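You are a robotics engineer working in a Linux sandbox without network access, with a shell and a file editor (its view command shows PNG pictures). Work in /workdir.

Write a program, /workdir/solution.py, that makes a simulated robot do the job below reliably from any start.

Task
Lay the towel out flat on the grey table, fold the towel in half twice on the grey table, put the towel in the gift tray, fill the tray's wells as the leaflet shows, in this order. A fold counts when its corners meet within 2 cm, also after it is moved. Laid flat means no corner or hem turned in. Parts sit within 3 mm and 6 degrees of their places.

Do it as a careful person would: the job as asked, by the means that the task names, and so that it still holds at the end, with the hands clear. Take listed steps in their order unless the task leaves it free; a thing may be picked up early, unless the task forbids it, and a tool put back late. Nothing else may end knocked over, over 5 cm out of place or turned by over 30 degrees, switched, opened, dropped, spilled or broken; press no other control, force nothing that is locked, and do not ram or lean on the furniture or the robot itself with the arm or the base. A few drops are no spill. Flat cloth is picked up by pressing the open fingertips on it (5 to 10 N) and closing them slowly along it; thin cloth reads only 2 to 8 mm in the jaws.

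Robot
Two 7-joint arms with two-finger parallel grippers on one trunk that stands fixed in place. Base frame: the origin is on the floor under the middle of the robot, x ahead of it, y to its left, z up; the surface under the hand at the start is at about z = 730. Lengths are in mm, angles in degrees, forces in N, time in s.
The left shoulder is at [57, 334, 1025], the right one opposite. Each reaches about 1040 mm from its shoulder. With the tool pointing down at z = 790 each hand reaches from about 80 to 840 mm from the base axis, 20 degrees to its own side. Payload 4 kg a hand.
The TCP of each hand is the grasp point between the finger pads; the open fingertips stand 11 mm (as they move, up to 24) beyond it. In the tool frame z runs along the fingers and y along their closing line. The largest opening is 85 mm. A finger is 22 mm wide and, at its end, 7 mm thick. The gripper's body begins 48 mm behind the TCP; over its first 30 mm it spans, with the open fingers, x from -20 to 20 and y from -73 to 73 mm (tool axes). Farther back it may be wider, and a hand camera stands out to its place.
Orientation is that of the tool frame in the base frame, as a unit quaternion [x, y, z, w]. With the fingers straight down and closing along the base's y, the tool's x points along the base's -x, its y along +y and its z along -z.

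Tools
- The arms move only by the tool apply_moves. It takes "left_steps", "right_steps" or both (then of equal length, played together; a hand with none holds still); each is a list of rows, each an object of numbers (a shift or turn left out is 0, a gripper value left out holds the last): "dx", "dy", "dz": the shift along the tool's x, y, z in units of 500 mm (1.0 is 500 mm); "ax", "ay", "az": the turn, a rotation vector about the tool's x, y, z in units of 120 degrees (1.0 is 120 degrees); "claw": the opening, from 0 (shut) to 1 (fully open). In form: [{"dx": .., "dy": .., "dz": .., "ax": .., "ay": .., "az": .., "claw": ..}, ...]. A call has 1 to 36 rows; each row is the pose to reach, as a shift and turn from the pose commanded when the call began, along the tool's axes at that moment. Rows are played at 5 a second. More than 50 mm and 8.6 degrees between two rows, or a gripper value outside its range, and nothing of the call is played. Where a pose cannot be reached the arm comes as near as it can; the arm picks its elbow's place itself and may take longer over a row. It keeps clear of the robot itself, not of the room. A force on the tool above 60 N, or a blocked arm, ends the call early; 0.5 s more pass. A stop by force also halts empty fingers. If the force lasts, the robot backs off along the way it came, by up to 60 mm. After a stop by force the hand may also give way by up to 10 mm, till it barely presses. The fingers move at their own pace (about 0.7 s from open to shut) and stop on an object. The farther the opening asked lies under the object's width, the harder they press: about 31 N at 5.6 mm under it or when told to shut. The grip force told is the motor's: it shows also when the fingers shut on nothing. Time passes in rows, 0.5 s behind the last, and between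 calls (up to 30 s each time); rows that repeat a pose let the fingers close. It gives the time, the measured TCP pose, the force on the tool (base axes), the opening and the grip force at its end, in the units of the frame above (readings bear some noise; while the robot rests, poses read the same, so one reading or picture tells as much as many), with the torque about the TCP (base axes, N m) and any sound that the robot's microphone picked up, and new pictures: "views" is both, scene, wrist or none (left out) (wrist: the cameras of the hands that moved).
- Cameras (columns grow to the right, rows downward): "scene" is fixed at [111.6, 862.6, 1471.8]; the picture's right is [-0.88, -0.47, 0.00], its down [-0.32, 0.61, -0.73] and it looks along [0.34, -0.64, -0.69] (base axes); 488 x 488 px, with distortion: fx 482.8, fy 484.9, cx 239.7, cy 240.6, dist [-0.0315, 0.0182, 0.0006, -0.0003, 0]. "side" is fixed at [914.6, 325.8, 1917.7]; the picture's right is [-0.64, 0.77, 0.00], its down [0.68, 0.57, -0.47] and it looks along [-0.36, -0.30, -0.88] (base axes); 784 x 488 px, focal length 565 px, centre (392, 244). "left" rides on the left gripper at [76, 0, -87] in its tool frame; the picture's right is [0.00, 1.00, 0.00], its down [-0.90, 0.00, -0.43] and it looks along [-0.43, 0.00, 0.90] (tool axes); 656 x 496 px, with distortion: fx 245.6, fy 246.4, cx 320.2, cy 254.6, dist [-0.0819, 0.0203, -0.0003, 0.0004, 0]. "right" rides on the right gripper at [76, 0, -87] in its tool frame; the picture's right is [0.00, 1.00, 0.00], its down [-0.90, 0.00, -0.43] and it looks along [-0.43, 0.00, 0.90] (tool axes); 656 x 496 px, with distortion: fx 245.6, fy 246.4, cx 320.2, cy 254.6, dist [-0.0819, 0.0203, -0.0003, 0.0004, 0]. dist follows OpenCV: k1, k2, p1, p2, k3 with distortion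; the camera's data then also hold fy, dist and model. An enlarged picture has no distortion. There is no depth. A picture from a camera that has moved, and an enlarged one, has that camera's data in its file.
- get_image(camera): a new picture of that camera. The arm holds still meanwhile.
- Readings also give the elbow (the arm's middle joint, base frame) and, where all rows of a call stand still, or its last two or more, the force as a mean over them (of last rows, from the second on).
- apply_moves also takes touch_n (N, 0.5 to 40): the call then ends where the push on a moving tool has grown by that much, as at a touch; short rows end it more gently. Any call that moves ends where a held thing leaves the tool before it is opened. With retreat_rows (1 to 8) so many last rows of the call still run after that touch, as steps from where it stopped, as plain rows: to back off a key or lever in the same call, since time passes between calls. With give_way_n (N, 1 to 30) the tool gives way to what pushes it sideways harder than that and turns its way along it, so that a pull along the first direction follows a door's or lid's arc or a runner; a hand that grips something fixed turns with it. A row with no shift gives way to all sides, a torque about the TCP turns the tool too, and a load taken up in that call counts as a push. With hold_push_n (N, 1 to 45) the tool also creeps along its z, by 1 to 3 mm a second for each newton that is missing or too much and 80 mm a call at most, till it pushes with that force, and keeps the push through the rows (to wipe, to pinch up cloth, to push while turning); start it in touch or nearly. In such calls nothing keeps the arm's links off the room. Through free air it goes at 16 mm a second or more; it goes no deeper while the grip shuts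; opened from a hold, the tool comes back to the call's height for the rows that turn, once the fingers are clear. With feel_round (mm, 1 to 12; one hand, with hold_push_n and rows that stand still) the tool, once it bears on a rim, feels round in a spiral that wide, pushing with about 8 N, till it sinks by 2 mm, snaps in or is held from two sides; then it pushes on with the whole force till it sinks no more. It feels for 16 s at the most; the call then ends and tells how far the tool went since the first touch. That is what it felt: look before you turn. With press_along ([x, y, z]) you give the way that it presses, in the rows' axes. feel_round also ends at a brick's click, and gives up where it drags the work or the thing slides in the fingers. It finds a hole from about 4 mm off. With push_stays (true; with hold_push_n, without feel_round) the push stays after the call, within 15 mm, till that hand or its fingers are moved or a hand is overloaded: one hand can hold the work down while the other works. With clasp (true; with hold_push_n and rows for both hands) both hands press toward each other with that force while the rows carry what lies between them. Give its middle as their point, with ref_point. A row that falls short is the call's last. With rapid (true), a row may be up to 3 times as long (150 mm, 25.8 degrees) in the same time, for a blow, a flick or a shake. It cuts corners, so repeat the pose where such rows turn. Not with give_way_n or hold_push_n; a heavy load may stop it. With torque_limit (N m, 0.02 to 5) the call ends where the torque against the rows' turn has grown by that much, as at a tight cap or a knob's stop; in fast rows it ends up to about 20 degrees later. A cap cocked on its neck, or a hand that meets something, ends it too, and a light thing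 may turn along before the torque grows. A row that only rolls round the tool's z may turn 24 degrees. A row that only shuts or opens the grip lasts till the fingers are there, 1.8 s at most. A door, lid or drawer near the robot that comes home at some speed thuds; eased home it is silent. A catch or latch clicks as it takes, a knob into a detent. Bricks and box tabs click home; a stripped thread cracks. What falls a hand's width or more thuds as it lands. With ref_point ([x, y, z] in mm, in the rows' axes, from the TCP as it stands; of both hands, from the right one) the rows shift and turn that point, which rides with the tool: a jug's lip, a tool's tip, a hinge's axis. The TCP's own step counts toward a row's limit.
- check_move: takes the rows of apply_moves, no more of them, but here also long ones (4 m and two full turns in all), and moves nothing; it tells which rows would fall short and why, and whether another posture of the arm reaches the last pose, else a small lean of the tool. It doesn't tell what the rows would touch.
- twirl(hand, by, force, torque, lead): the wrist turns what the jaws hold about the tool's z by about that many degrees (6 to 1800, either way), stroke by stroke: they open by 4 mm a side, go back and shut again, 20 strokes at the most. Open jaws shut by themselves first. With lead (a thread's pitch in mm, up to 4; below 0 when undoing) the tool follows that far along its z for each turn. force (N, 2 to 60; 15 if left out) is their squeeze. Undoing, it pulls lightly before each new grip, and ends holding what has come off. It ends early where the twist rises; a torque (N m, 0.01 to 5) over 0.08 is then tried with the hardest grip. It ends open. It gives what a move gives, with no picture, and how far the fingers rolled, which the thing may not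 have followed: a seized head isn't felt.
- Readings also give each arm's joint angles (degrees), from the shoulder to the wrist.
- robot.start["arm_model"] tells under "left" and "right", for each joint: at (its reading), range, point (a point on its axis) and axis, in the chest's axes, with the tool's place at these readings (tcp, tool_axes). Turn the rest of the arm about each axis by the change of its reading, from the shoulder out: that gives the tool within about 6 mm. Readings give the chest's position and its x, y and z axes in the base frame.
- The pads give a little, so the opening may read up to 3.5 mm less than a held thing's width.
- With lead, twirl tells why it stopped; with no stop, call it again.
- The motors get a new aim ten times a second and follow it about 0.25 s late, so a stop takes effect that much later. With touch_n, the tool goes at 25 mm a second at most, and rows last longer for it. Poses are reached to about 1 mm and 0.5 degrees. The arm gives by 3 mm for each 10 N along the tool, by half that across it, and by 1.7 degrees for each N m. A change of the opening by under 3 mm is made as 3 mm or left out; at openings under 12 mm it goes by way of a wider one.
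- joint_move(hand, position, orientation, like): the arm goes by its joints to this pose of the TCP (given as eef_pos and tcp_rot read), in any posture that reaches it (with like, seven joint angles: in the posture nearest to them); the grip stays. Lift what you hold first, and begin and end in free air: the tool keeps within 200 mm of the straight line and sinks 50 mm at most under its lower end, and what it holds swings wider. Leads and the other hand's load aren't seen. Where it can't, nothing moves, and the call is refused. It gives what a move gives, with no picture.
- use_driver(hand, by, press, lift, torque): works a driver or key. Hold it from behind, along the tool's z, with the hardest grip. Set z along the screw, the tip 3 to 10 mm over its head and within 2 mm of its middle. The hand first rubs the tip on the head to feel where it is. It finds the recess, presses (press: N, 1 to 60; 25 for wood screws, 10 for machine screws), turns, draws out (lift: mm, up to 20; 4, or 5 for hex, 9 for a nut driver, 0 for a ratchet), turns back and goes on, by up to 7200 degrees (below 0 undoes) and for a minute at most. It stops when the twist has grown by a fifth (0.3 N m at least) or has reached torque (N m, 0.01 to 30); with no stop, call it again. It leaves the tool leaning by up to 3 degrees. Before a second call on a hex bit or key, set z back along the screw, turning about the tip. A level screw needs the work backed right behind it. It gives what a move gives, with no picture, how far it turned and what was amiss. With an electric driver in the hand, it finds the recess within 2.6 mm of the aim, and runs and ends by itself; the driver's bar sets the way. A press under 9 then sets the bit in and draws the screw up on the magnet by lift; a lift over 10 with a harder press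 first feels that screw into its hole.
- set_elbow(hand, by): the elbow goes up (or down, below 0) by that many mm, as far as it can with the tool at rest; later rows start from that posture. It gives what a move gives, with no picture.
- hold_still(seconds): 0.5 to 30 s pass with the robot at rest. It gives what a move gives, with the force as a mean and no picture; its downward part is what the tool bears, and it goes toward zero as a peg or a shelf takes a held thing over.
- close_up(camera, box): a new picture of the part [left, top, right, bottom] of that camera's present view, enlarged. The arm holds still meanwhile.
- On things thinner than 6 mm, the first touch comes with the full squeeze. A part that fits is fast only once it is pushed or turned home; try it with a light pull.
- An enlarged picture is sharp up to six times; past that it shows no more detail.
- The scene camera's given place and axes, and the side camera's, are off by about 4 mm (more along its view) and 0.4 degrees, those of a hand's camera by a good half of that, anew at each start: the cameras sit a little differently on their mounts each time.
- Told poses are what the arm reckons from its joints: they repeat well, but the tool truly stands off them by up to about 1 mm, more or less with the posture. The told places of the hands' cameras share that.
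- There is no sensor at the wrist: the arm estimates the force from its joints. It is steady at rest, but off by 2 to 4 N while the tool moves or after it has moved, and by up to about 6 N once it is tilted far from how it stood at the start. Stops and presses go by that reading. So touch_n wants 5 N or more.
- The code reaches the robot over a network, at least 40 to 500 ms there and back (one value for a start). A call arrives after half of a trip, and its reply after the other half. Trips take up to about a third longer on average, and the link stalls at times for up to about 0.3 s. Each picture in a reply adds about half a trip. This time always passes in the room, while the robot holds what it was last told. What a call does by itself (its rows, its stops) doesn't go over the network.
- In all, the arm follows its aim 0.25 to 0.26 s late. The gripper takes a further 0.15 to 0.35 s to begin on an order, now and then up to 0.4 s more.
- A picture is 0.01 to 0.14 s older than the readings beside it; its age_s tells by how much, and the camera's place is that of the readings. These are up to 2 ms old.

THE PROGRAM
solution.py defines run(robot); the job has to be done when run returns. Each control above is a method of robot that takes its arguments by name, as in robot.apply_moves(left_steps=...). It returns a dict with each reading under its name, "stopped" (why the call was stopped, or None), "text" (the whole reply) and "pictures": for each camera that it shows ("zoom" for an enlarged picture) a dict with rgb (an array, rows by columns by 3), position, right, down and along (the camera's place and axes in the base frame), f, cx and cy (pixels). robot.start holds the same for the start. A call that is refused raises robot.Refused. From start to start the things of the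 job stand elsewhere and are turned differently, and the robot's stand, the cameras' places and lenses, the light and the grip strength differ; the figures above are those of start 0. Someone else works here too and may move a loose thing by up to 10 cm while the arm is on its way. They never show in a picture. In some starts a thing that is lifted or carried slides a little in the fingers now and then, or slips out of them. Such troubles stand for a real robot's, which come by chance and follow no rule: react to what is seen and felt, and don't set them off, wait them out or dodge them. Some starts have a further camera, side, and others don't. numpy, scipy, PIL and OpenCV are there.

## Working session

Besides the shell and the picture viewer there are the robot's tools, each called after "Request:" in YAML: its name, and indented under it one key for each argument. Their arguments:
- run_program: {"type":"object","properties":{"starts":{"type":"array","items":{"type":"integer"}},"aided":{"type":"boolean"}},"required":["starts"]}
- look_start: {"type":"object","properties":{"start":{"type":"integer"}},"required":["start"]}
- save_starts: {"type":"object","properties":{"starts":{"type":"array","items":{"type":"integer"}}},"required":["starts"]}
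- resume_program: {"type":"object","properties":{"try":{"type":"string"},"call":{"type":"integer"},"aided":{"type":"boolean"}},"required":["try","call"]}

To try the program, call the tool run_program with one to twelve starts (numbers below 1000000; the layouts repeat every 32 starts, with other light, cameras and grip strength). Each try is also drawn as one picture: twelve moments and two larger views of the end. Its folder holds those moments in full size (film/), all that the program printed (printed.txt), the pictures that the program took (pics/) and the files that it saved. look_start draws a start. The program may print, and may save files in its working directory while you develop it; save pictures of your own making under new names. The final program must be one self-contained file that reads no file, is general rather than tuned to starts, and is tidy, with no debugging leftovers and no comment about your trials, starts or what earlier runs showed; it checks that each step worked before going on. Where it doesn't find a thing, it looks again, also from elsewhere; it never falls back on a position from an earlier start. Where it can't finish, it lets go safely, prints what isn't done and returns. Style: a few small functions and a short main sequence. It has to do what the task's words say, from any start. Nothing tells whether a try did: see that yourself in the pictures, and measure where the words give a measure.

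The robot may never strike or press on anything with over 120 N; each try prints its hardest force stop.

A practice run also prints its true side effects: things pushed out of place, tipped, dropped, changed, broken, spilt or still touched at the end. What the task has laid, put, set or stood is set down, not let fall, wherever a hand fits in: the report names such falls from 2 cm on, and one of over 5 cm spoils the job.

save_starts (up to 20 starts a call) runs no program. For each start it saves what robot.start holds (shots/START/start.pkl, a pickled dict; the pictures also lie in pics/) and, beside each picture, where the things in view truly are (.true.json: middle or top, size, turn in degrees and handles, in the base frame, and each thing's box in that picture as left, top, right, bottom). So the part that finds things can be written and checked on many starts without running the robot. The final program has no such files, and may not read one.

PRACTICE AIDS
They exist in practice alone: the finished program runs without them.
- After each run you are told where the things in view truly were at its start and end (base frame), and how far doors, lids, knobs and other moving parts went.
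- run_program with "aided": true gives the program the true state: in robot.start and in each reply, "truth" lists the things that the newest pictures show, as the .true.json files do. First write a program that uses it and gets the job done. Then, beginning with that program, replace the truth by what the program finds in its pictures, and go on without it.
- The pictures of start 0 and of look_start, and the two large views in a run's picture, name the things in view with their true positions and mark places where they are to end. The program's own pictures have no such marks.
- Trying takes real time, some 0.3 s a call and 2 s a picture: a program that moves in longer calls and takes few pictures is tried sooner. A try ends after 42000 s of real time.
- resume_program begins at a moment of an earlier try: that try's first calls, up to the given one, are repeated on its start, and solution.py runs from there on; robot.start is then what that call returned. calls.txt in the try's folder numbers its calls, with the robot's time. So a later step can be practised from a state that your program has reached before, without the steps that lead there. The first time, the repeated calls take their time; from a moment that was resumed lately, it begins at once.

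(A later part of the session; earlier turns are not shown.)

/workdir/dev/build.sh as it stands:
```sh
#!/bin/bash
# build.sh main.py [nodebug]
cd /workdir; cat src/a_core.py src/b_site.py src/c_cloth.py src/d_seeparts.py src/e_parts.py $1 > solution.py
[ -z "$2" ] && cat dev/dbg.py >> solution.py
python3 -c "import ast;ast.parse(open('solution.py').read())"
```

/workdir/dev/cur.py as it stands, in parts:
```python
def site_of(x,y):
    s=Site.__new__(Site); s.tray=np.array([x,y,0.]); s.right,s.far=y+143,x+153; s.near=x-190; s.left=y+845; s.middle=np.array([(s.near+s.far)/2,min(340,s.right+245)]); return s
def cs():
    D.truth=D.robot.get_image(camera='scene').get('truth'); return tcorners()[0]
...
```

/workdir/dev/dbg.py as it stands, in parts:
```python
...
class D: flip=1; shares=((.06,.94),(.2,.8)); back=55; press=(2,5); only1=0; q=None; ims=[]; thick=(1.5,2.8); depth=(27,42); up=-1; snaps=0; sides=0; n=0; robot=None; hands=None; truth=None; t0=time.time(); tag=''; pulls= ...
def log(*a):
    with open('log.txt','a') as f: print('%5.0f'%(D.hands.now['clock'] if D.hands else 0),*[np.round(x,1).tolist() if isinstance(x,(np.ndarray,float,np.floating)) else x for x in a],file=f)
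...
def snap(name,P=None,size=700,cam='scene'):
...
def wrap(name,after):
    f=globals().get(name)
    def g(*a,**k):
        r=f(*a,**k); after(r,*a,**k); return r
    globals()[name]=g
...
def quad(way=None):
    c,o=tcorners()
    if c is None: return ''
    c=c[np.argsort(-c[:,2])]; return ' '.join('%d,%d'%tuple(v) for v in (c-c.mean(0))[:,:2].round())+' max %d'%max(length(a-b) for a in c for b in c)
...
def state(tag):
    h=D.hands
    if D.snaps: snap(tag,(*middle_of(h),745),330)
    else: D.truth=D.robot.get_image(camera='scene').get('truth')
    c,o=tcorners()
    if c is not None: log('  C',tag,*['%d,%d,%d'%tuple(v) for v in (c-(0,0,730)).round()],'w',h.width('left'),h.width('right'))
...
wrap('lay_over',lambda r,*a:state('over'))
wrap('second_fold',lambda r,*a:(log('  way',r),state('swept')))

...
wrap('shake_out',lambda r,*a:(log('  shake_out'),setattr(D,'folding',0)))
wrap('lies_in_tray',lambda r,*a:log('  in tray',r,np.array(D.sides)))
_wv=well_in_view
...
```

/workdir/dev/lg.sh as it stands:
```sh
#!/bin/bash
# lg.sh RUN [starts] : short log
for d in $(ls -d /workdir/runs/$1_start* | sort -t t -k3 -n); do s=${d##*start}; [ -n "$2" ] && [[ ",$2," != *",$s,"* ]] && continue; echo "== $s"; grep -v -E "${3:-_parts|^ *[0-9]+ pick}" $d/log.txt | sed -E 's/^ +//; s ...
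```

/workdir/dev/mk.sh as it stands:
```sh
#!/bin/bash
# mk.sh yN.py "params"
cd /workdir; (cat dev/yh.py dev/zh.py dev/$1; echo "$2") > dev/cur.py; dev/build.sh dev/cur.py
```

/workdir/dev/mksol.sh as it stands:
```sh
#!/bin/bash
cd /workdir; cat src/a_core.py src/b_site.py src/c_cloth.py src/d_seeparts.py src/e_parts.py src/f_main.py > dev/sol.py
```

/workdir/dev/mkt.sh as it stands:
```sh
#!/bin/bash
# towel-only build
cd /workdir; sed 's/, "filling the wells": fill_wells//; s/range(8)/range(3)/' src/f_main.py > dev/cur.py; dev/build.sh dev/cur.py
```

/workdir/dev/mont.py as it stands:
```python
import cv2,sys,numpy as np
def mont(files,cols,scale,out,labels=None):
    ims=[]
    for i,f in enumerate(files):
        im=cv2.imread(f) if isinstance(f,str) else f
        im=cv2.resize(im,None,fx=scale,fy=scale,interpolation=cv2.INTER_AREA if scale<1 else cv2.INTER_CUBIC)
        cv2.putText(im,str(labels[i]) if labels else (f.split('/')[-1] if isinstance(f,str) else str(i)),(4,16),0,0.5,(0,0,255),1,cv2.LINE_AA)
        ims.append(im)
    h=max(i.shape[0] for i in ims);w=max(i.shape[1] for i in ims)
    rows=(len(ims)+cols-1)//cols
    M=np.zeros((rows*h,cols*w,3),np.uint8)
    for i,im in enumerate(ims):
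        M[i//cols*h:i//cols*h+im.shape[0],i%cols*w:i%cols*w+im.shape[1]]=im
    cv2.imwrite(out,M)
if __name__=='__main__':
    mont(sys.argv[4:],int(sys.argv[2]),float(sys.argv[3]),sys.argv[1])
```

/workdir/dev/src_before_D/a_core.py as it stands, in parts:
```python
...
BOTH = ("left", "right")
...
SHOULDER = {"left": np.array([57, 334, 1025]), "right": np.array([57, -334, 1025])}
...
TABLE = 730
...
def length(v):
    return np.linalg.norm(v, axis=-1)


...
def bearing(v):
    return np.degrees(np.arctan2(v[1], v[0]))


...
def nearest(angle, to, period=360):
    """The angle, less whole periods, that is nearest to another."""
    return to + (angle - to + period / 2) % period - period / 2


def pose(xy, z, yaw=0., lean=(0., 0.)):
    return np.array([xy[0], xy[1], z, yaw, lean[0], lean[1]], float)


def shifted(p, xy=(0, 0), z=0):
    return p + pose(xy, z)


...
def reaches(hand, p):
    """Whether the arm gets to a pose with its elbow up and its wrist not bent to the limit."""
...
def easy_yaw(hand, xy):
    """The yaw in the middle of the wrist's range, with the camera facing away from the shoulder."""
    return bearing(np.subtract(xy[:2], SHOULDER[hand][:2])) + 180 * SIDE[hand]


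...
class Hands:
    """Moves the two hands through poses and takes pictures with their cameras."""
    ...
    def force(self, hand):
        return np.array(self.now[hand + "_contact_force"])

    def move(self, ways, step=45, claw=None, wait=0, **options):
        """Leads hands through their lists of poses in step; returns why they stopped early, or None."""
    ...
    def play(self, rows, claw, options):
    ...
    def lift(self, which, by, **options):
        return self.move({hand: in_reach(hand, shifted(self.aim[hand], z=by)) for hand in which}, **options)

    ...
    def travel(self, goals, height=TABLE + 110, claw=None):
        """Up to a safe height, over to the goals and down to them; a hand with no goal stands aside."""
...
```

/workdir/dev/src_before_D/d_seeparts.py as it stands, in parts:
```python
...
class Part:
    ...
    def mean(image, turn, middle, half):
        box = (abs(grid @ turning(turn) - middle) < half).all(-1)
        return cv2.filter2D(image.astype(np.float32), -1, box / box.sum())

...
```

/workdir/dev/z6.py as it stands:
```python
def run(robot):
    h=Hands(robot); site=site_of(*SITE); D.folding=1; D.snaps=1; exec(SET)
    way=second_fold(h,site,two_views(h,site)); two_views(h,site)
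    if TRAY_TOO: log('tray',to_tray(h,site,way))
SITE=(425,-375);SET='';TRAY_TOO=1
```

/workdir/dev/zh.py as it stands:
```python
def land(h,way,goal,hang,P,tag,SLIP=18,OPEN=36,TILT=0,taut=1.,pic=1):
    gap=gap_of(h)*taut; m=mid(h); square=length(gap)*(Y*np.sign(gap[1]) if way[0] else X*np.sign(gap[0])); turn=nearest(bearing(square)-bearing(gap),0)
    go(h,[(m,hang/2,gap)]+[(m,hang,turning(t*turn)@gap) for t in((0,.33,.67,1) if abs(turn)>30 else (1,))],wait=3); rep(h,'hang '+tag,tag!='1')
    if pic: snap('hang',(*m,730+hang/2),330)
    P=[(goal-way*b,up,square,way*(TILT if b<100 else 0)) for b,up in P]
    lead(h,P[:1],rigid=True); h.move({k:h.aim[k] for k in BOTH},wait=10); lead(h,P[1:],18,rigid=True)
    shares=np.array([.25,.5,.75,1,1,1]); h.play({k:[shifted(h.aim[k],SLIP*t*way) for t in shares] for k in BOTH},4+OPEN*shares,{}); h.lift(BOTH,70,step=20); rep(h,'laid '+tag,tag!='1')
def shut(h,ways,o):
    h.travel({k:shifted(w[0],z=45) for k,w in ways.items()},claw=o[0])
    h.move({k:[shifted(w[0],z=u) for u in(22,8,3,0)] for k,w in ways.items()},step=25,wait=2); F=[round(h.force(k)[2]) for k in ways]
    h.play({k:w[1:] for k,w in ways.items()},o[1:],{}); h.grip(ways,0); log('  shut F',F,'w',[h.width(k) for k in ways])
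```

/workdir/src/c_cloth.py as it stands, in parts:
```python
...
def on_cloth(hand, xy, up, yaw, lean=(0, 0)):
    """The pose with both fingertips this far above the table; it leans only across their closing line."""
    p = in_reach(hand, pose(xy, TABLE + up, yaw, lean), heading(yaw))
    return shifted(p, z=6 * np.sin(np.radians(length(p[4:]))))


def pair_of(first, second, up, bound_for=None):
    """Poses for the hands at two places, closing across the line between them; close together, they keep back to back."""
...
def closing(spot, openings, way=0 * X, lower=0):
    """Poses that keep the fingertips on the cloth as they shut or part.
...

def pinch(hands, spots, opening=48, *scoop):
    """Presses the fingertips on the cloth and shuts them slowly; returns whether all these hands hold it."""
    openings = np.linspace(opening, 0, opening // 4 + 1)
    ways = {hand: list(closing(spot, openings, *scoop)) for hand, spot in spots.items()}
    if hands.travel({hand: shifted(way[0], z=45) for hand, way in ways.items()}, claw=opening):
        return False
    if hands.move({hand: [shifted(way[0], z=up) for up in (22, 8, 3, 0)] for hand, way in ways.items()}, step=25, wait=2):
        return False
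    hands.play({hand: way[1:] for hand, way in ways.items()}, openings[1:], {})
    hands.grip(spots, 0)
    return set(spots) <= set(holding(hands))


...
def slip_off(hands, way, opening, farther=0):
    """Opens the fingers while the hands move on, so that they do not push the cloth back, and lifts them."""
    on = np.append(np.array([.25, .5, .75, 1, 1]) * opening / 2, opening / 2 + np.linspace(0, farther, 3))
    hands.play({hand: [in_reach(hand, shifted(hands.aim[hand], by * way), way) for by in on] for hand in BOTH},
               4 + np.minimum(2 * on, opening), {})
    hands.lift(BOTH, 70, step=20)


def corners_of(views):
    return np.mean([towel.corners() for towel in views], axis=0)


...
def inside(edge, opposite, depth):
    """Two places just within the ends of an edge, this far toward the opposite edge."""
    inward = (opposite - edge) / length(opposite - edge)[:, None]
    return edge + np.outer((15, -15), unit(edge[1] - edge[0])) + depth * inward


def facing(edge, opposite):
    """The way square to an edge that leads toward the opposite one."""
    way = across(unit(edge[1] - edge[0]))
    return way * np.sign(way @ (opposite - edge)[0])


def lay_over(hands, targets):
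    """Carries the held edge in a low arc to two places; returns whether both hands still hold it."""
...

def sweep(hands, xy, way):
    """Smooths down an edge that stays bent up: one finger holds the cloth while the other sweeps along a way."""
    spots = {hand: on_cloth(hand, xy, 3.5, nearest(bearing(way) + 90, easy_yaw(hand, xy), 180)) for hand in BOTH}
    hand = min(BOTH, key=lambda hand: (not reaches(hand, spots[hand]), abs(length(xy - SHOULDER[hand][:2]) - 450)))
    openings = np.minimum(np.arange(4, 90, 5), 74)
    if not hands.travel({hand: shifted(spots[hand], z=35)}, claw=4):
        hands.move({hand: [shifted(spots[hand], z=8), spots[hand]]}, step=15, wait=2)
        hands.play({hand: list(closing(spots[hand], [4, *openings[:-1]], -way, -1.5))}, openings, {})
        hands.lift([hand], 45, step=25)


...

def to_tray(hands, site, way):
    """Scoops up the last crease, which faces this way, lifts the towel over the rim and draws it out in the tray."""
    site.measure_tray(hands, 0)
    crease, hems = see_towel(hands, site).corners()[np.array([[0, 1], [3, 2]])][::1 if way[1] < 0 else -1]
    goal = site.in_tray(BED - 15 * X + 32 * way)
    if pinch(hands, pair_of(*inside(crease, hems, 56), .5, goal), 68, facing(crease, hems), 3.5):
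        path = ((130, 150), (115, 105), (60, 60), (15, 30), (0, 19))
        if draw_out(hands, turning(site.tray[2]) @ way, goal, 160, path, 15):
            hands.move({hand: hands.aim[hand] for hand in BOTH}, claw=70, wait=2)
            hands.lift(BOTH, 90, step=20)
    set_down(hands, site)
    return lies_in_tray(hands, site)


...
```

```bash
cd /workdir; cat > dev/z10.py <<'E'
def crimp(h,xy,way,A,E,by,up):
    spots = {hand: on_cloth(hand, xy-A*way, up, nearest(bearing(way) + 90, easy_yaw(hand, xy), 180)) for hand in BOTH}
    hand = min(BOTH, key=lambda hand: (not reaches(hand, spots[hand]), abs(length(xy - SHOULDER[hand][:2]) - 450)))
    o=np.linspace(A-E,A-E-by,4); w=list(closing(spots[hand],o,-way,0))
    h.travel({hand: shifted(w[0], z=45)}, claw=o[0])
    h.move({hand: [shifted(w[0], z=u) for u in (22,8,3,0)]}, step=15, wait=2); F=h.force(hand)
    h.play({hand: w[1:]+w[-1:]*2}, [*o[1:],o[-1],o[-1]], {}); state('shut')
    if BACK: h.play({hand: w[::-1][1:]+w[:1]*2}, [*o[::-1][1:],o[0],o[0]], {})
    h.lift([hand], 45, step=25); log('F',F); state('crimp')
def run(robot):
    h=Hands(robot); site=site_of(*SITE); D.folding=1; D.snaps=0
    for dx,A,E,by,up in TODO:
        c=cs(); top=c[TOP]
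        crimp(h,top[:2]+(dx,(top[2]-730-FLOOR)**2/42),Y,A,E,by,up+FLOOR); log(quad())
        snap('c',(*top[:2],740),160)
SITE=(425,-375);TOP=2;FLOOR=5;BACK=0;TODO=[(15,48,7,9,1)]
E
dev/mk.sh z10.py ""
```

```text
(no output)
```

Request:
resume_program:
  try: "107_start6"
  call: 176
  aided: true

```text
start 6: the program ran to its end; ended at 469 s after 9 calls; force stops 0; side effects: none; picture: runs/108_start6/film.png
truly, at the start (base frame, mm): towel middle [497.0, -68.0, 756.0], its own corners [[511.0, 44.0, 731.0], [452.0, -47.0, 731.0], [393.0, -111.0, 743.0], [596.0, -40.0, 731.0]], 21% lying open; grey table top [565.0, -45.0, 730.0], turned -90.0 degrees; gift tray top [425.0, -349.0, 735.0], turned -90.0 degrees; cedar block middle [326.0, 319.0, 752.0], turned -8.0 degrees; cedar block middle [380.0, 304.0, 752.0], turned 8.0 degrees; soap bar middle [298.0, 372.0, 752.0], turned 112.0 degrees; teal mending spool middle [658.0, 248.0, 753.0], turned 84.0 degrees; yellow mending spool middle [512.0, 356.0, 753.0], turned -8.0 degrees; cream mending spool middle [717.0, 111.0, 753.0], turned 107.0 degrees; gift tray leaflet middle [734.0, -264.0, 863.0], turned -79.0 degrees; gift tray middle [425.0, -375.0, 745.0], turned -90.0 degrees
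truly, at the end (base frame, mm): towel middle [409.0, -355.0, 739.0], its own corners [[312.0, -278.0, 737.0], [315.0, -283.0, 736.0], [311.0, -293.0, 745.0], [317.0, -277.0, 738.0]], 26% lying open; grey table top [565.0, -45.0, 730.0], turned -90.0 degrees; gift tray top [425.0, -349.0, 735.0], turned -90.0 degrees; cedar block middle [391.0, 387.0, 752.0], turned 3.0 degrees; cedar block middle [570.0, 417.0, 752.0], turned 23.0 degrees; soap bar middle [298.0, 372.0, 752.0], turned 112.0 degrees; teal mending spool middle [658.0, 248.0, 753.0], turned 84.0 degrees; yellow mending spool middle [512.0, 356.0, 753.0], turned -8.0 degrees; cream mending spool middle [717.0, 111.0, 753.0], turned 107.0 degrees; gift tray middle [425.0, -375.0, 745.0], turned -90.0 degrees; hand wheel middle [300.0, -660.0, 761.0], turned 90.0 degrees; stretcher middle [480.0, -632.0, 747.0], turned 0.0 degrees; gift tray leaflet middle [734.0, -264.0, 863.0], turned -79.0 degrees; loom beam middle [474.0, -690.0, 743.0], turned -90.0 degrees; thumb nut middle [300.0, -730.0, 736.0], turned -90.0 degrees
```

```bash
cd /workdir; cat runs/108_start6/log.txt; ls runs/108_start6
```

```text
  465   C shut 311,-287,7 315,-291,6 311,-300,8 317,-285,8 w 85.1 31.1
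  465   STOP row 2 (right hand): the held thing left the tool at [379.6, 70.8, 1043.9] [325.5, -320.8, 804.6]
  467 F [0.1, -0.5, 11.8]
  467   C crimp 312,-278,7 315,-283,6 311,-293,15 317,-277,8 w 85.1 30.8
  467 -3,-10 3,6 -2,5 1,0 max 18
  467 END real 303
calls.txt
film
film.png
log.txt
pics
printed.txt
s01_c.jpg
solution.py
```

```bash
cd /workdir; dev/mk.sh z10.py "BACK=1;TODO=[(15,48,7,16,1)]"
```

```text
(no output)
```

Request:
resume_program:
  try: "107_start6"
  call: 176
  aided: true

```text
start 6: the program ran to its end; ended at 471 s after 10 calls; force stops 0; side effects: none; picture: runs/109_start6/film.png
truly, at the start (base frame, mm): towel middle [497.0, -68.0, 756.0], its own corners [[511.0, 44.0, 731.0], [452.0, -47.0, 731.0], [393.0, -111.0, 743.0], [596.0, -40.0, 731.0]], 21% lying open; grey table top [565.0, -45.0, 730.0], turned -90.0 degrees; gift tray top [425.0, -349.0, 735.0], turned -90.0 degrees; cedar block middle [326.0, 319.0, 752.0], turned -8.0 degrees; cedar block middle [380.0, 304.0, 752.0], turned 8.0 degrees; soap bar middle [298.0, 372.0, 752.0], turned 112.0 degrees; teal mending spool middle [658.0, 248.0, 753.0], turned 84.0 degrees; yellow mending spool middle [512.0, 356.0, 753.0], turned -8.0 degrees; cream mending spool middle [717.0, 111.0, 753.0], turned 107.0 degrees; gift tray leaflet middle [734.0, -264.0, 863.0], turned -79.0 degrees; gift tray middle [425.0, -375.0, 745.0], turned -90.0 degrees
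truly, at the end (base frame, mm): towel middle [409.0, -355.0, 739.0], its own corners [[311.0, -278.0, 737.0], [315.0, -282.0, 736.0], [310.0, -294.0, 744.0], [316.0, -277.0, 739.0]], 26% lying open; grey table top [565.0, -45.0, 730.0], turned -90.0 degrees; gift tray top [425.0, -349.0, 735.0], turned -90.0 degrees; cedar block middle [391.0, 387.0, 752.0], turned 3.0 degrees; cedar block middle [570.0, 417.0, 752.0], turned 23.0 degrees; soap bar middle [298.0, 372.0, 752.0], turned 112.0 degrees; teal mending spool middle [658.0, 248.0, 753.0], turned 84.0 degrees; yellow mending spool middle [512.0, 356.0, 753.0], turned -8.0 degrees; cream mending spool middle [717.0, 111.0, 753.0], turned 107.0 degrees; gift tray middle [425.0, -375.0, 745.0], turned -90.0 degrees; hand wheel middle [300.0, -660.0, 761.0], turned 90.0 degrees; stretcher middle [480.0, -632.0, 747.0], turned 0.0 degrees; gift tray leaflet middle [734.0, -264.0, 863.0], turned -79.0 degrees; loom beam middle [474.0, -690.0, 743.0], turned -90.0 degrees; thumb nut middle [300.0, -730.0, 736.0], turned -90.0 degrees
```

```bash
cd /workdir; d=$(ls -d runs/* | tail -1); cat $d/log.txt; python3 dev/mont.py dev/m.png 2 1 runs/108_start6/s01_c.jpg $d/s01_c.jpg
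```

```text
  465   C shut 311,-287,7 315,-291,6 311,-307,9 317,-285,8 w 85.1 24.5
  469 F [0.0, -0.1, 10.5]
  469   C crimp 311,-278,7 315,-282,6 310,-294,14 316,-277,9 w 85.1 41.2
  469 -3,-11 3,6 -2,5 2,1 max 18
  469 END real 27
```

View /workdir/dev/m.png

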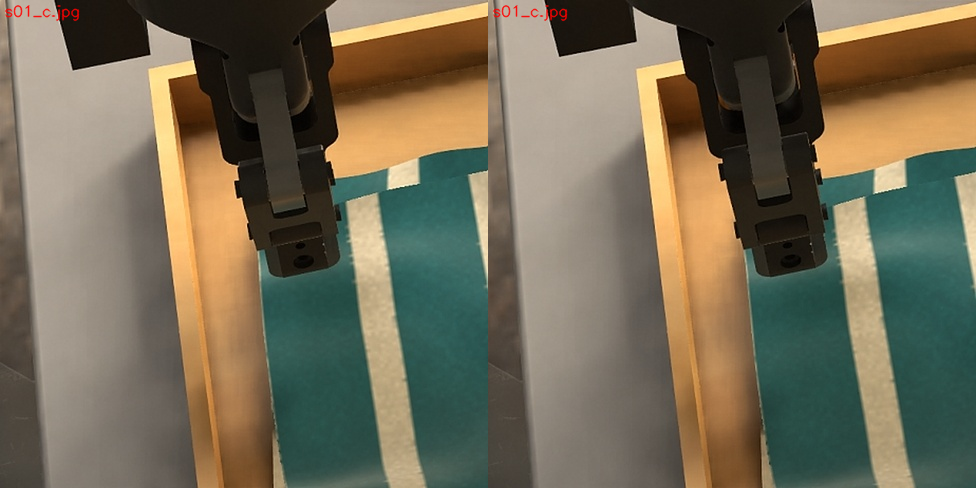

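```bash
cd /workdir; cat > dev/z11.py <<'E'
def tz(): 
    t=[t for t in D.truth if t['name']=='towel'][0]; return 'top',t['top_z']-730,'crease',[round(min(c[1] for c in t['corners']))]
def stroke(h,hand,xy,by,up,opening=0,yaw0=90):
    p=on_cloth(hand,np.array(xy,float),up,nearest(yaw0,easy_yaw(hand,xy),180)); p=next(closing(p,[opening]))
    h.travel({hand:shifted(p,z=45)},TABLE+70,claw=opening); h.move({hand:[shifted(p,z=u) for u in(22,8,3,0)]},step=15,wait=2); F=h.force(hand); state('down')
    if by: h.move({hand:shifted(p,by*Y)},step=8,wait=1); state('end')
    h.lift([hand],45,step=25); state('up'); log(F,quad(),*tz())
def run(robot):
    h=Hands(robot); site=site_of(*SITE); D.folding=1; D.snaps=0
    for a in TODO: stroke(h,'right',*a)
    h.travel({'right':pose((380,-500),TABLE+200,-180)}); snap('c',(400,-350,740),300)
SITE=(425,-375);TODO=[((355,-408),0,6,60),((465,-408),0,6,60),((355,-418),0,6,60)]
E
dev/mk.sh z11.py ""
```

```text
(no output)
```

Request:
resume_program:
  try: "107_start6"
  call: 176
  aided: true

```text
start 6: the program ran to its end; ended at 488 s after 18 calls; force stops 0; side effects: none; picture: runs/110_start6/film.png
truly, at the start (base frame, mm): towel middle [497.0, -68.0, 756.0], its own corners [[511.0, 44.0, 731.0], [452.0, -47.0, 731.0], [393.0, -111.0, 743.0], [596.0, -40.0, 731.0]], 21% lying open; grey table top [565.0, -45.0, 730.0], turned -90.0 degrees; gift tray top [425.0, -349.0, 735.0], turned -90.0 degrees; cedar block middle [326.0, 319.0, 752.0], turned -8.0 degrees; cedar block middle [380.0, 304.0, 752.0], turned 8.0 degrees; soap bar middle [298.0, 372.0, 752.0], turned 112.0 degrees; teal mending spool middle [658.0, 248.0, 753.0], turned 84.0 degrees; yellow mending spool middle [512.0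, 356.0, 753.0], turned -8.0 degrees; cream mending spool middle [717.0, 111.0, 753.0], turned 107.0 degrees; gift tray leaflet middle [734.0, -264.0, 863.0], turned -79.0 degrees; gift tray middle [425.0, -375.0, 745.0], turned -90.0 degrees
truly, at the end (base frame, mm): towel middle [409.0, -355.0, 739.0], its own corners [[310.0, -280.0, 737.0], [314.0, -284.0, 736.0], [311.0, -294.0, 751.0], [316.0, -278.0, 738.0]], 26% lying open; grey table top [565.0, -45.0, 730.0], turned -90.0 degrees; gift tray top [425.0, -349.0, 735.0], turned -90.0 degrees; cedar block middle [391.0, 387.0, 752.0], turned 3.0 degrees; cedar block middle [570.0, 417.0, 752.0], turned 23.0 degrees; soap bar middle [298.0, 372.0, 752.0], turned 112.0 degrees; teal mending spool middle [658.0, 248.0, 753.0], turned 84.0 degrees; yellow mending spool middle [512.0, 356.0, 753.0], turned -8.0 degrees; cream mending spool middle [717.0, 111.0, 753.0], turned 107.0 degrees; gift tray middle [425.0, -375.0, 745.0], turned -90.0 degrees; hand wheel middle [300.0, -660.0, 761.0], turned 90.0 degrees; stretcher middle [480.0, -632.0, 747.0], turned 0.0 degrees; loom beam middle [474.0, -690.0, 743.0], turned -90.0 degrees; thumb nut middle [300.0, -730.0, 736.0], turned -90.0 degrees; cross rail middle [480.0, -748.0, 736.0], turned 0.0 degrees; thumb nut middle [300.0, -790.0, 736.0], turned -90.0 degrees
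```

```bash
cd /workdir; d=$(ls -d runs/* | tail -1); cat $d/log.txt; python3 dev/mont.py dev/m.png 2 1 $d/s01_c.jpg
```

```text
  464   C down 310,-280,7 314,-284,6 311,-294,21 316,-278,8 w 85.1 60.8
  466   C up 310,-280,7 314,-284,6 311,-294,21 316,-278,8 w 85.1 60.5
  466 [0.7, 0.6, 9.6] -2,-10 3,6 -3,4 1,0 max 21 top 27.0 crease [-430]
  471   C down 310,-280,7 314,-284,6 311,-294,21 316,-278,8 w 85.1 60.8
  473   C up 310,-280,7 314,-284,6 311,-294,21 316,-278,8 w 85.1 60.5
  473 [-0.4, 0.7, 8.0] -2,-10 3,6 -3,4 1,0 max 21 top 24.0 crease [-430]
  479   C down 310,-280,7 314,-284,6 311,-294,21 316,-278,8 w 85.1 60.8
  481   C up 310,-280,7 314,-284,6 311,-294,21 316,-278,8 w 85.1 60.5
  481 [0.6, 0.9, 9.2] -2,-10 3,6 -3,4 1,0 max 21 top 24.0 crease [-430]
  486 END real 45
```

```bash
cd /workdir; cat > dev/z12.py <<'E'
def tz(): 
    t=[t for t in D.truth if t['name']=='towel'][0]; return 'top',t['top_z']-730,'crease',[round(min(c[1] for c in t['corners']))]
def sweep2(hands,hand, xy, way,up,low,most=74):
    xy=np.array(xy,float); spot= on_cloth(hand, xy, up, nearest(bearing(way) + 90, easy_yaw(hand, xy), 180))
    openings = np.minimum(np.arange(4, most+16, 5), most)
    hands.travel({hand: shifted(spot, z=45)},TABLE+70, claw=4)
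    hands.move({hand: [shifted(spot, z=8), spot]}, step=15, wait=2); F=hands.force(hand)
    hands.play({hand: list(closing(spot, [4, *openings[:-1]], -way, low))}, openings, {}); state('end')
    hands.lift([hand], 45, step=25); state('up'); log(F,quad(),*tz())
def run(robot):
    h=Hands(robot); site=site_of(*SITE); D.folding=1; D.snaps=0
    for a in TODO: sweep2(h,'right',*a)
SITE=(425,-375);TODO=[((325,-418),Y,7,-1.5),((385,-418),Y,7,-1.5),((325,-418),Y,6,0,84),((325,-340),Y,8,-1.5,60)]
E
dev/mk.sh z12.py ""
```

```text
(no output)
```

Request:
resume_program:
  try: "107_start6"
  call: 176
  aided: true

```text
start 6: the program ran to its end; ended at 505 s after 24 calls; force stops 0; side effects: none; picture: runs/111_start6/film.png
truly, at the start (base frame, mm): towel middle [497.0, -68.0, 756.0], its own corners [[511.0, 44.0, 731.0], [452.0, -47.0, 731.0], [393.0, -111.0, 743.0], [596.0, -40.0, 731.0]], 21% lying open; grey table top [565.0, -45.0, 730.0], turned -90.0 degrees; gift tray top [425.0, -349.0, 735.0], turned -90.0 degrees; cedar block middle [326.0, 319.0, 752.0], turned -8.0 degrees; cedar block middle [380.0, 304.0, 752.0], turned 8.0 degrees; soap bar middle [298.0, 372.0, 752.0], turned 112.0 degrees; teal mending spool middle [658.0, 248.0, 753.0], turned 84.0 degrees; yellow mending spool middle [512.0, 356.0, 753.0], turned -8.0 degrees; cream mending spool middle [717.0, 111.0, 753.0], turned 107.0 degrees; gift tray leaflet middle [734.0, -264.0, 863.0], turned -79.0 degrees; gift tray middle [425.0, -375.0, 745.0], turned -90.0 degrees
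truly, at the end (base frame, mm): towel middle [412.0, -314.0, 741.0], its own corners [[342.0, -241.0, 737.0], [347.0, -244.0, 736.0], [350.0, -232.0, 784.0], [348.0, -239.0, 739.0]], 25% lying open; grey table top [565.0, -45.0, 730.0], turned -90.0 degrees; gift tray top [425.0, -349.0, 735.0], turned -90.0 degrees; cedar block middle [391.0, 387.0, 752.0], turned 3.0 degrees; cedar block middle [570.0, 417.0, 752.0], turned 23.0 degrees; soap bar middle [298.0, 372.0, 752.0], turned 112.0 degrees; teal mending spool middle [658.0, 248.0, 753.0], turned 84.0 degrees; yellow mending spool middle [512.0, 356.0, 753.0], turned -8.0 degrees; cream mending spool middle [717.0, 111.0, 753.0], turned 107.0 degrees; gift tray middle [425.0, -375.0, 745.0], turned -90.0 degrees; hand wheel middle [300.0, -660.0, 761.0], turned 90.0 degrees; stretcher middle [480.0, -632.0, 747.0], turned 0.0 degrees; gift tray leaflet middle [734.0, -264.0, 863.0], turned -79.0 degrees; loom beam middle [474.0, -690.0, 743.0], turned -90.0 degrees; thumb nut middle [300.0, -730.0, 736.0], turned -90.0 degrees
```

```bash
cd /workdir; d=$(ls -d runs/* | tail -1); cat $d/log.txt
```

```text
  467   C end 342,-239,7 346,-240,6 342,-246,28 348,-239,9 w 85.1 74.9
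  469   C up 342,-239,7 346,-240,6 342,-246,28 348,-239,9 w 85.1 74.3
  469 [0.5, 0.4, 6.4] -2,-5 4,2 -2,2 2,1 max 23 top 28.0 crease [-430]
  478   C end 342,-240,6 347,-244,6 349,-236,55 348,-239,9 w 85.1 74.3
  481   C up 342,-240,7 347,-244,6 349,-238,54 348,-239,9 w 85.1 74.3
  481 [1.3, 0.5, 0.9] 2,2 2,1 -4,0 0,-4 max 48 top 54.0 crease [-422]
  490   C end 342,-240,7 347,-244,6 349,-236,54 348,-239,9 w 85.1 84.4
  493   C up 342,-240,7 347,-244,6 349,-236,54 348,-239,9 w 85.1 84.1
  493 [1.1, -0.2, 0.0] 2,4 2,1 -4,0 0,-4 max 48 top 54.0 crease [-424]
  502   C end 342,-240,6 347,-244,6 349,-235,55 348,-239,9 w 85.1 59.6
  504   C up 342,-241,7 347,-244,6 350,-232,54 348,-239,9 w 85.1 59.6
  504 [0.4, 0.5, 4.2] 3,7 1,0 -5,-2 0,-5 max 49 top 54.0 crease [-423]
  504 END real 93
```

```bash
cd /workdir; python3 - <<'E'
import re
s=open('src/c_cloth.py').read()
a=s.index('def sweep('); b=s.index('def to_tray(')
s=s[:a]+'''def rub(hands, xy, way, up, openings, higher=0):
    """One finger holds the cloth down at a place while the other one, along a way from it, moves to these openings."""
    spots = {hand: on_cloth(hand, xy, up, nearest(bearing(way) + 90, easy_yaw(hand, xy), 180)) for hand in BOTH}
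    hand = min(BOTH, key=lambda hand: (not reaches(hand, spots[hand]), abs(length(xy - SHOULDER[hand][:2]) - 450)))
    path = list(closing(spots[hand], openings, -way, -higher))
    if come_down(hands, {hand: path[0]}, openings[0]):
        hands.play({hand: path[:1] + path + path[-1:] * 2}, [*openings, *openings[-1:] * 3], {})
    hands.lift([hand], 45, step=25)


def second_fold(hands, site, views):
    """Halves the towel's width by laying one side on the other; returns the way that the new crease faces, or None.

    The side where the lower layer stands out is the one lifted, so that one layer's middle lies within the other's.
    The fingers leave the edge bent up: it is swept flat, and at the corner bent the other way for a moment.
    """
    skew = np.mean([towel.skew() for towel in views])
    side = 1 if site.right > 0 or skew * D.flip > -1 else -1
    edge, goal = corners_of(views)[np.array([[0, 1], [3, 2]])][::side]
    way = -facing(goal, edge)
    if not pinch(hands, pair_of(*inside(edge, goal, 42), -1, goal.mean(0)), 56, facing(edge, goal), 2.8):
        return None
    if not lay_over(hands, inside(goal, edge, 45)):
        return None
    slip_off(hands, way, 44, 24); state('off')
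    for xy in inside(goal, edge, 55)[::-1]:
        rub(hands, xy, way, 3.5, range(4, 75, 5), 1.5)
    state('swept')
    rub(hands, inside(goal, edge, 49 + max(0, side * skew))[0], way, 1, (40, 35, 30, 25, 25, 25, 30, 35, 40))
    return -side * Y


'''+s[b:]
s=s.replace('''def pinch(hands, spots, opening=48, *scoop):''','''def come_down(hands, goals, opening):
    """Sets the parted fingertips down gently; returns whether they got there."""
    ways = {hand: [shifted(goal, z=up) for up in (22, 8, 3, 0)] for hand, goal in goals.items()}
    return not (hands.travel({hand: shifted(goal, z=45) for hand, goal in goals.items()}, claw=opening)
                or hands.move(ways, step=25, wait=2))


def pinch(hands, spots, opening=48, *scoop):''')
s=s.replace('''    if hands.travel({hand: shifted(way[0], z=45) for hand, way in ways.items()}, claw=opening):
        return False
    if hands.move({hand: [shifted(way[0], z=up) for up in (22, 8, 3, 0)] for hand, way in ways.items()}, step=25, wait=2):
        return False
''','''    if not come_down(hands, {hand: way[0] for hand, way in ways.items()}, opening):
        return False
''')
s=s.replace("[*openings, *openings[-1:] * 3]","[*openings] + 3 * [openings[-1]]")
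open('src/c_cloth.py','w').write(s)
d=open('dev/dbg.py').read()
d=d.replace("(log('  way',r),state('swept'))","(log('  way',r),state('crimp'))")
d=d.replace("wrap('lies_in_tray',lambda r,*a:log('  in tray',r,np.array(D.sides)))","wrap('lies_in_tray',lambda r,*a:(log('  in tray',r,np.array(D.sides)),state('tray')))")
open('dev/dbg.py','w').write(d)
E
dev/mk.sh z6.py "SET='D.snaps=0'"; dev/lg.sh 084 7,26 "_parts|stretch|survey|site|trail|tray \[|pinch" | awk '{print substr($0,1,70)}' | paste -sd'|' | cut -c1-7000
```

```text
== 7|85 s11 0.28 [151,193,120,299] blunt 22 open 0.26 |85 hem 0.00 span 290|122 s12 0.49 [174,249,358,216] blunt 82 open 0.48 |122 hem 0.70 span 351|154 s13 0.66 [252,374,179,347] blunt 3 open 0.64 |154 hem 0.78 span 354|176 to edge|183 s14 0.70 [237,355,236,347] blunt 1 open 0.72 |190 draw_in|194 s15 0.87 [297,353,297,356] blunt 2 open 0.86 |194 hem 0.78 span 350|216 to edge|222 s16 0.69 [238,346,237,353] blunt 4 open 0.70 |230 draw_in|233 s17 0.87 [298,350,296,356] blunt 4 open 0.86 |233 hem 0.70 span 349|256 to edge|262 s18 0.70 [238,354,238,352] blunt 4 open 0.70 |269 draw_in|273 s19 0.88 [299,350,297,357] blunt 3 open 0.86 |273 hem 0.75 span 349|301 s20 0.80 [259,334,282,360] blunt 9 open 0.79 |301 hem 0.75 span 351|323 to edge|329 s21 0.69 [233,349,237,353] blunt 3 open 0.71 |336 draw_in|340 s22 0.87 [296,349,298,355] blunt 3 open 0.85 |340 hem 0.75 span 350|362 to edge|368 s23 0.69 [234,345,237,353] blunt 3 open 0.70 |376 draw_in|380 s24 0.87 [294,349,296,354] blunt 3 open 0.85 |380 hem 0.78 span 349|433 shake_out|436 s25 0.35 [85,313,141,291] blunt 14 open 0.33 |436 hem 0.00 span 355|474 s26 0.50 [154,430,271,153] blunt 78 open 0.50 |474 hem 0.53 span 321|513 untwist left [-137,-49,-124,94,-45,60,116] [-10,4,-16,90,1,85,-6]|516 s27 0.83 [275,360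,206,412] blunt 5 open 0.80 |516 hem 0.80 span 413|538 to edge|544 s28 0.61 [152,385,189,408] blunt 7 open 0.62 |552 draw_in|556 s29 0.89 [235,393,267,418] blunt 2 open 0.86 |556 hem 0.72 span 416|579 to edge|585 s30 0.76 [217,414,225,412] blunt 7 open 0.77 |593 draw_in|597 s31 0.98 [295,411,294,419] blunt 8 open 0.95 |607 views #278 [295,412,293,418] open 0.95 |648 views #291 [209,289,218,296] open 0.52 0,20 -45,-21 skew [-3.8,1.2|676 drawn [-0.0,-1.0] True 4.1 3.5|685 s36 0.31 [216,152,227,116] blunt 7 open 0.29 -4,-18 -24,-8 -8,-4 3|689 s37 0.31 [216,152,227,116] blunt 7 open 0.29 -4,-18 -24,-8 -8,-4 3|689 hem 0.00 span 264|720 s38 0.33 [182,219,242,183] blunt 21 open 0.33 0,115 4,39 -24,-78 2|720 hem 0.42 span 324|754 s39 0.33 [187,173,230,295] blunt 76 open 0.33 -51,119 -19,33 62,-4|754 hem 0.00 span 352|788 s40 0.36 [175,374,68,298] blunt 31 open 0.35 -54,100 56,-75 32,-13|788 hem 0.00 span 377|825 untwist right [-128,-52,-128,84,-43,63,97] [-2,4,-7,90,0,85,-5]|829 s41 0.31 [144,418,311,71] blunt 43 open 0.31 -39,105 65,-64 -76,92|829 hem 0.00 span 372|858 shake_out|861 s42 0.30 [105,326,144,217] blunt 50 open 0.29 |861 hem 0.65 span 258|894 s43 0.33 [153,130,900,1014] blunt 674 open 0.33 |894 hem 0.50 span 326|925 s44 0.37 [61,388,50,404] blunt 15 open 0.37 |925 hem 0.00 span 475|960 s45 0.40 [252,503,158,418] blunt 147 open 0.40 |960 hem 0.00 span 499|992 s46 0.38 [150,426,276,0] blunt 50 open 0.38 |992 hem 0.00 span 483|1045 shake_out|1048 s47 0.35 [104,364,104,413] blunt 47 open 0.34 |1048 hem 0.00 span 411|1083 s48 0.36 [186,452,235,408] blunt 173 open 0.35 |1083 hem 0.47 span 322|1116 s49 0.60 [235,359,230,313] blunt 37 open 0.58 |1116 hem 0.80 span 309|1146 s50 0.74 [249,316,248,357] blunt 4 open 0.71 |1146 hem 0.68 span 355|1170 to edge|1176 s51 0.64 [230,317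,218,354] blunt 7 open 0.64 |1184 draw_in|1188 s52 0.85 [290,319,295,362] blunt 5 open 0.80 |1188 hem 0.72 span 336|1217 s53 0.72 [286,358,259,313] blunt 27 open 0.69 |1217 hem 0.78 span 313|1235 STOP row 2 (left hand): the held thing left the tool at [405.1,23|1255 s54 0.26 [95,322,65,280] blunt 42 open 0.25 |1255 hem 0.00 span 328|1289 s55 0.36 [201,186,241,284] blunt 66 open 0.34 |1289 hem 0.00 span 357|1320 s56 0.32 [210,231,307,273] blunt 59 open 0.31 |1320 hem 0.57 span 252|1353 s57 0.64 [236,290,249,363] blunt 12 open 0.61 |1353 hem 0.80 span 353|1374 to edge|1380 s58 0.66 [232,326,221,353] blunt 5 open 0.67 |1388 draw_in|1392 s59 0.83 [295,324,277,361] blunt 3 open 0.80 |1392 hem 0.82 span 356|1415 to edge|1421 s60 0.68 [234,353,221,355] blunt 14 open 0.68 |1429 draw_in|1433 s61 0.86 [297,353,279,360] blunt 14 open 0.82 |1433 hem 0.80 span 355|1455 to edge|1462 s62 0.68 [232,357,223,353] blunt 14 open 0.69 |1470 draw_in|1474 s63 0.86 [296,356,279,360] blunt 12 open 0.83 |1474 hem 0.78 span 355|1496 to edge|1502 s64 0.68 [234,357,220,358] blunt 13 open 0.69 |1511 draw_in|1515 s65 0.86 [298,355,273,360] blunt 8 open 0.82 |1515 hem 0.80 span 351|1543 s66 0.75 [289,333,245,350] blunt 15 open 0.72 |1543 hem 0.80 span 351|1566 to edge|1572 s67 0.68 [228,364,209,356] blunt 6 open 0.69 |1580 draw_in|1584 s68 0.88 [297,362,278,364] blunt 8 open 0.86 |1584 hem 0.78 span 356|1605 to edge|1612 s69 0.69 [234,353,222,362] blunt 9 open 0.70 |1620 draw_in|1624 s70 0.87 [296,352,272,372] blunt 6 open 0.84 |1624 hem 0.75 span 366|1677 shake_out|1680 s71 0.32 [86,288,160,241] blunt 22 open 0.32 |1680 hem 0.00 span 328|1720 s72 0.38 [223,211,280,324] blunt 65 open 0.37 |1720 hem 0.62 span 306|1753 s73 0.45 [317,326,241,159] blunt 100 open 0.43 |1753 hem 0.72 span 254|1789 s74 0.72 [234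,287,249,365] blunt 5 open 0.69 |1789 hem 0.78 span 370|1813 to edge|1820 s75 0.66 [216,362,216,358] blunt 13 open 0.67 |1828 draw_in|1832 s76 0.89 [282,354,294,366] blunt 8 open 0.85 |1832 hem 0.70 span 372|1855 to edge|1862 s77 0.67 [199,384,212,368] blunt 19 open 0.68 |1870 draw_in|1873 s78 0.91 [285,373,294,368] blunt 12 open 0.87 |1873 hem 0.70 span 367|1895 to edge|1902 s79 0.72 [226,369,238,368] blunt 11 open 0.73 |1909 draw_in|1914 s80 0.91 [285,361,295,373] blunt 8 open 0.87 |1914 hem 0.75 span 364|1943 s81 0.78 [254,339,285,372] blunt 8 open 0.75 |1943 hem 0.72 span 374|1967 to edge|1973 s82 0.73 [236,368,236,366] blunt 5 open 0.74 |1981 draw_in|1985 s83 0.92 [295,367,295,373] blunt 5 open 0.89 |1985 hem 0.72 span 372|2008 to edge|2014 s84 0.74 [239,372,237,369] blunt 2 open 0.74 |2023 draw_in|2027 s85 0.92 [296,369,296,373] blunt 4 open 0.90 |2027 hem 0.72 span 367|2079 shake_out|2082 s86 0.31 [150,314,133,376] blunt 55 open 0.31 |2082 hem 0.45 span 393|2117 s87 0.48 [270,499,259,0] blunt 67 open 0.47 |2117 hem 0.62 span 323|2150 s88 0.58 [119,368,223,448] blunt 73 open 0.56 |2150 hem 0.62 span 368|2173 to edge|2178 END real 6134|== 26|65 s07 0.20 [168,212,161,103] blunt 25 open 0.20 |65 hem 0.00 span 246|102 s08 0.41 [163,220,333,157] blunt 74 open 0.41 |102 hem 0.62 span 343|133 s09 0.76 [250,355,234,372] blunt 4 open 0.75 |133 hem 0.78 span 398|154 to edge|160 s10 0.78 [237,404,211,404] blunt 1 open 0.80 |167 draw_in|171 s11 1.00 [294,405,292,411] blunt 4 open 1.00 |181 views #101 [293,406,292,412] open 1.00 |221 views #114 [207,299,203,295] open 0.50 2,1 -3,-5 skew [3.2,1.2] tr|247 drawn [0.0,1.0] True 4.0 7.9|256 s16 0.27 [217,151,206,156] blunt 12 open 0.27 -6,8 4,8 6,-6 -5,-8 |259 s17 0.27 [218,152,206,156] blunt 12 open 0.27 -6,8 4,8 6,-6 -5,-8 |259 hem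 0.00 span 257|286 shake_out|289 s18 0.37 [127,366,118,339] blunt 16 open 0.37 |289 hem 0.78 span 336|321 s19 0.63 [233,339,189,531] blunt 137 open 0.63 |321 hem 0.72 span 384|341 to edge|347 s20 0.77 [232,390,218,401] blunt 11 open 0.80 |355 draw_in|359 s21 0.99 [290,398,289,411] blunt 18 open 0.99 |359 hem 0.75 spa
```

Request:
resume_program:
  try: "050_start6"
  call: 127
  aided: true

```text
start 6: the program ran to its end; ended at 466 s after 54 calls; force stops 0; side effects: none; picture: runs/112_start6/film.png
truly, at the start (base frame, mm): towel middle [497.0, -68.0, 756.0], its own corners [[511.0, 44.0, 731.0], [452.0, -47.0, 731.0], [393.0, -111.0, 743.0], [596.0, -40.0, 731.0]], 21% lying open; grey table top [565.0, -45.0, 730.0], turned -90.0 degrees; gift tray top [425.0, -349.0, 735.0], turned -90.0 degrees; cedar block middle [326.0, 319.0, 752.0], turned -8.0 degrees; cedar block middle [380.0, 304.0, 752.0], turned 8.0 degrees; soap bar middle [298.0, 372.0, 752.0], turned 112.0 degrees; teal mending spool middle [658.0, 248.0, 753.0], turned 84.0 degrees; yellow mending spool middle [512.0, 356.0, 753.0], turned -8.0 degrees; cream mending spool middle [717.0, 111.0, 753.0], turned 107.0 degrees; gift tray leaflet middle [734.0, -264.0, 863.0], turned -79.0 degrees; gift tray middle [425.0, -375.0, 745.0], turned -90.0 degrees
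truly, at the end (base frame, mm): towel middle [406.0, -354.0, 739.0], its own corners [[304.0, -282.0, 737.0], [309.0, -290.0, 736.0], [305.0, -293.0, 746.0], [310.0, -281.0, 738.0]], 26% lying open; grey table top [565.0, -45.0, 730.0], turned -90.0 degrees; gift tray top [425.0, -349.0, 735.0], turned -90.0 degrees; cedar block middle [391.0, 387.0, 752.0], turned 3.0 degrees; cedar block middle [570.0, 417.0, 752.0], turned 23.0 degrees; soap bar middle [298.0, 372.0, 752.0], turned 112.0 degrees; teal mending spool middle [658.0, 248.0, 753.0], turned 84.0 degrees; yellow mending spool middle [512.0, 356.0, 753.0], turned -8.0 degrees; cream mending spool middle [717.0, 111.0, 753.0], turned 107.0 degrees; gift tray middle [425.0, -375.0, 745.0], turned -90.0 degrees; stretcher middle [480.0, -632.0, 747.0], turned 0.0 degrees; gift tray leaflet middle [734.0, -264.0, 863.0], turned -79.0 degrees; hand wheel middle [300.0, -660.0, 761.0], turned 90.0 degrees; loom beam middle [474.0, -690.0, 743.0], turned -90.0 degrees
```

```bash
cd /workdir; d=$(ls -d runs/* | tail -1); cat $d/log.txt
```

```text
  330 views #5 [212, 299, 206, 301] open 0.51 -3,4 0,-8 skew [7.9, 6.6] true 6.0
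  350   pinch l(341,-157) lean 0 w 3.2 F 4 r(522,-157) lean 0 w 6.5 F 8
  355   C over 329,96,6 332,91,1 332,54,14 334,55,43 w 3.2 4.0
  360   C off 329,98,2 332,92,1 330,79,21 331,101,2 w 48.1 48.1
  387   C swept 329,96,2 331,91,1 329,89,14 331,100,2 w 2.9 74.3
  398   way [-0.0, -1.0]
  398   C crimp 329,98,2 331,93,1 328,88,9 331,101,2 w 2.9 40.3
  409 views #34 [212, 148, 208, 155] open 0.26 -2,-7 -1,3 1,6 1,-2 max 15 over [[-1.5, 7.5], [-1.0, 9.5]]
  417 tray [425.9, -374.3, -0.0] match 1.56 contrast 1.00
  421 s05_towel #40 share 0.27 sides [210, 149, 209, 156] blunt 5 open 0.26 -2,-7 -1,3 1,6 1,-2 max 15
  438   pinch l(341,5) lean 0 w 10.1 F 6 r(520,7) lean 0 w 7.6 F 6
  449   drawn True 9.5 6.8
  464 s06_towel #53 share 0.26 sides [204, 140, 196, 145] blunt 3 open 0.26 -2,-6 3,6 -3,4 2,-4 max 15
  464   in tray True [[146.0, 196.0], [120.0, 81.0]]
  464   C tray 304,-282,7 309,-290,6 305,-293,16 310,-281,8 w 85.1 85.1
  464 tray True
  464 END real 281
```

```bash
cd /workdir; dev/mkt.sh; sed -i 's/range(3)/range(2)/' dev/cur.py; dev/build.sh dev/cur.py; python3 dev/mont.py dev/m.png 4 0.62 $(for n in 13 15 19 24 52 59 63 70 76 80 85; do echo runs/084_start7/s${n}_towel.jpg; done); dev/lg.sh 084 26 "_parts|stretch|survey|site|trail|tray \[|pinch|hem |to edge|draw_in" | awk '{print substr($0,1,48)}' | paste -sd'|' | cut -c400-3000
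```

```text
206,156] blunt 12 open 0.2|259 s17 0.27 [218,152,206,156] blunt 12 open 0.2|286 shake_out|289 s18 0.37 [127,366,118,339] blunt 16 open 0.3|321 s19 0.63 [233,339,189,531] blunt 137 open 0.|347 s20 0.77 [232,390,218,401] blunt 11 open 0.8|359 s21 0.99 [290,398,289,411] blunt 18 open 0.9|386 s22 0.73 [216,398,215,402] blunt 16 open 0.7|398 s23 0.98 [292,399,289,407] blunt 18 open 0.9|425 s24 0.76 [219,403,225,410] blunt 16 open 0.7|436 s25 0.99 [295,402,290,401] blunt 19 open 0.9|465 s26 0.93 [270,390,258,400] blunt 10 open 0.9|494 s27 0.74 [218,405,214,406] blunt 17 open 0.7|506 s28 0.99 [290,409,287,408] blunt 20 open 0.9|566 shake_out|569 s29 0.37 [271,166,106,419] blunt 71 open 0.3|610 untwist right [-131,-50,-130,86,-41,62,99] [|614 s30 0.31 [140,289,17,401] blunt 77 open 0.31|644 s31 0.36 [249,0,482,677] blunt 252 open 0.37|676 s32 0.30 [88,307,81,144] blunt 54 open 0.31 |708 s33 0.41 [223,354,232,200] blunt 77 open 0.4|745 s34 0.31 [108,528,133,317] blunt 62 open 0.3|775 s35 0.61 [166,399,194,383] blunt 8 open 0.61|804 s36 0.65 [206,399,183,396] blunt 13 open 0.6|816 s37 0.96 [289,401,278,413] blunt 12 open 0.9|844 s38 0.77 [230,403,227,405] blunt 15 open 0.8|856 s39 0.97 [286,404,276,415] blunt 15 open 0.9|886 s40 0.77 [232,402,228,407] blunt 17 open 0.8|898 s41 0.97 [288,403,285,413] blunt 18 open 0.9|924 s42 0.83 [266,384,242,415] blunt 7 open 0.83|951 s43 0.77 [226,406,228,404] blunt 15 open 0.8|963 s44 0.97 [287,406,287,414] blunt 17 open 0.9|990 s45 0.78 [231,409,232,408] blunt 18 open 0.8|1002 s46 0.98 [286,407,291,413] blunt 20 open 0.|1053 shake_out|1056 s47 0.47 [259,419,1840,1666] blunt 1447 ope|1089 s48 0.41 [135,347,73,424] blunt 21 open 0.4|1128 untwist right [-129,-52,-126,86,-44,64,101]|1131 s49 0.37 [223,429,80,174] blunt 64 open 0.3|1163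 s50 0.31 [141,436,31,417] blunt 40 open 0.3|1192 shake_out|1195 s51 0.28 [93,367,120,340] blunt 43 open 0.2|1228 s52 0.29 [160,340,134,356] blunt 65 open 0.|1259 s53 0.44 [231,315,216,197] blunt 84 open 0.|1290 s54 0.72 [215,341,269,350] blunt 14 open 0.|1317 s55 0.68 [234,365,214,362] blunt 4 open 0.7|1328 s56 0.88 [292,361,291,371] blunt 4 open 0.8|1355 s57 0.71 [240,366,235,365] blunt 5 open 0.7|1367 s58 0.88 [292,374,289,372] blunt 6 open 0.8|1397 s59 0.68 [237,367,226,355] blunt 5 open 0.7|1409 s60 0.87 [292,369,287,365] blunt 6 open 0.8|1438 s61 0.78 [272,356,263,369] blunt 9 open 0.7|1466 s62 0.61 [235,336,209,358] blunt 6 open 0.6|1478 s63 0.81 [293,336,277,369] blunt 8 open 0.8|1508 s64 0.69 [234,377,223,357] blunt 5 open 0.7|1519 s65 0.87 [292,373,286,366] blunt 6 open 0.8|1547 s66 0.71 [23
```

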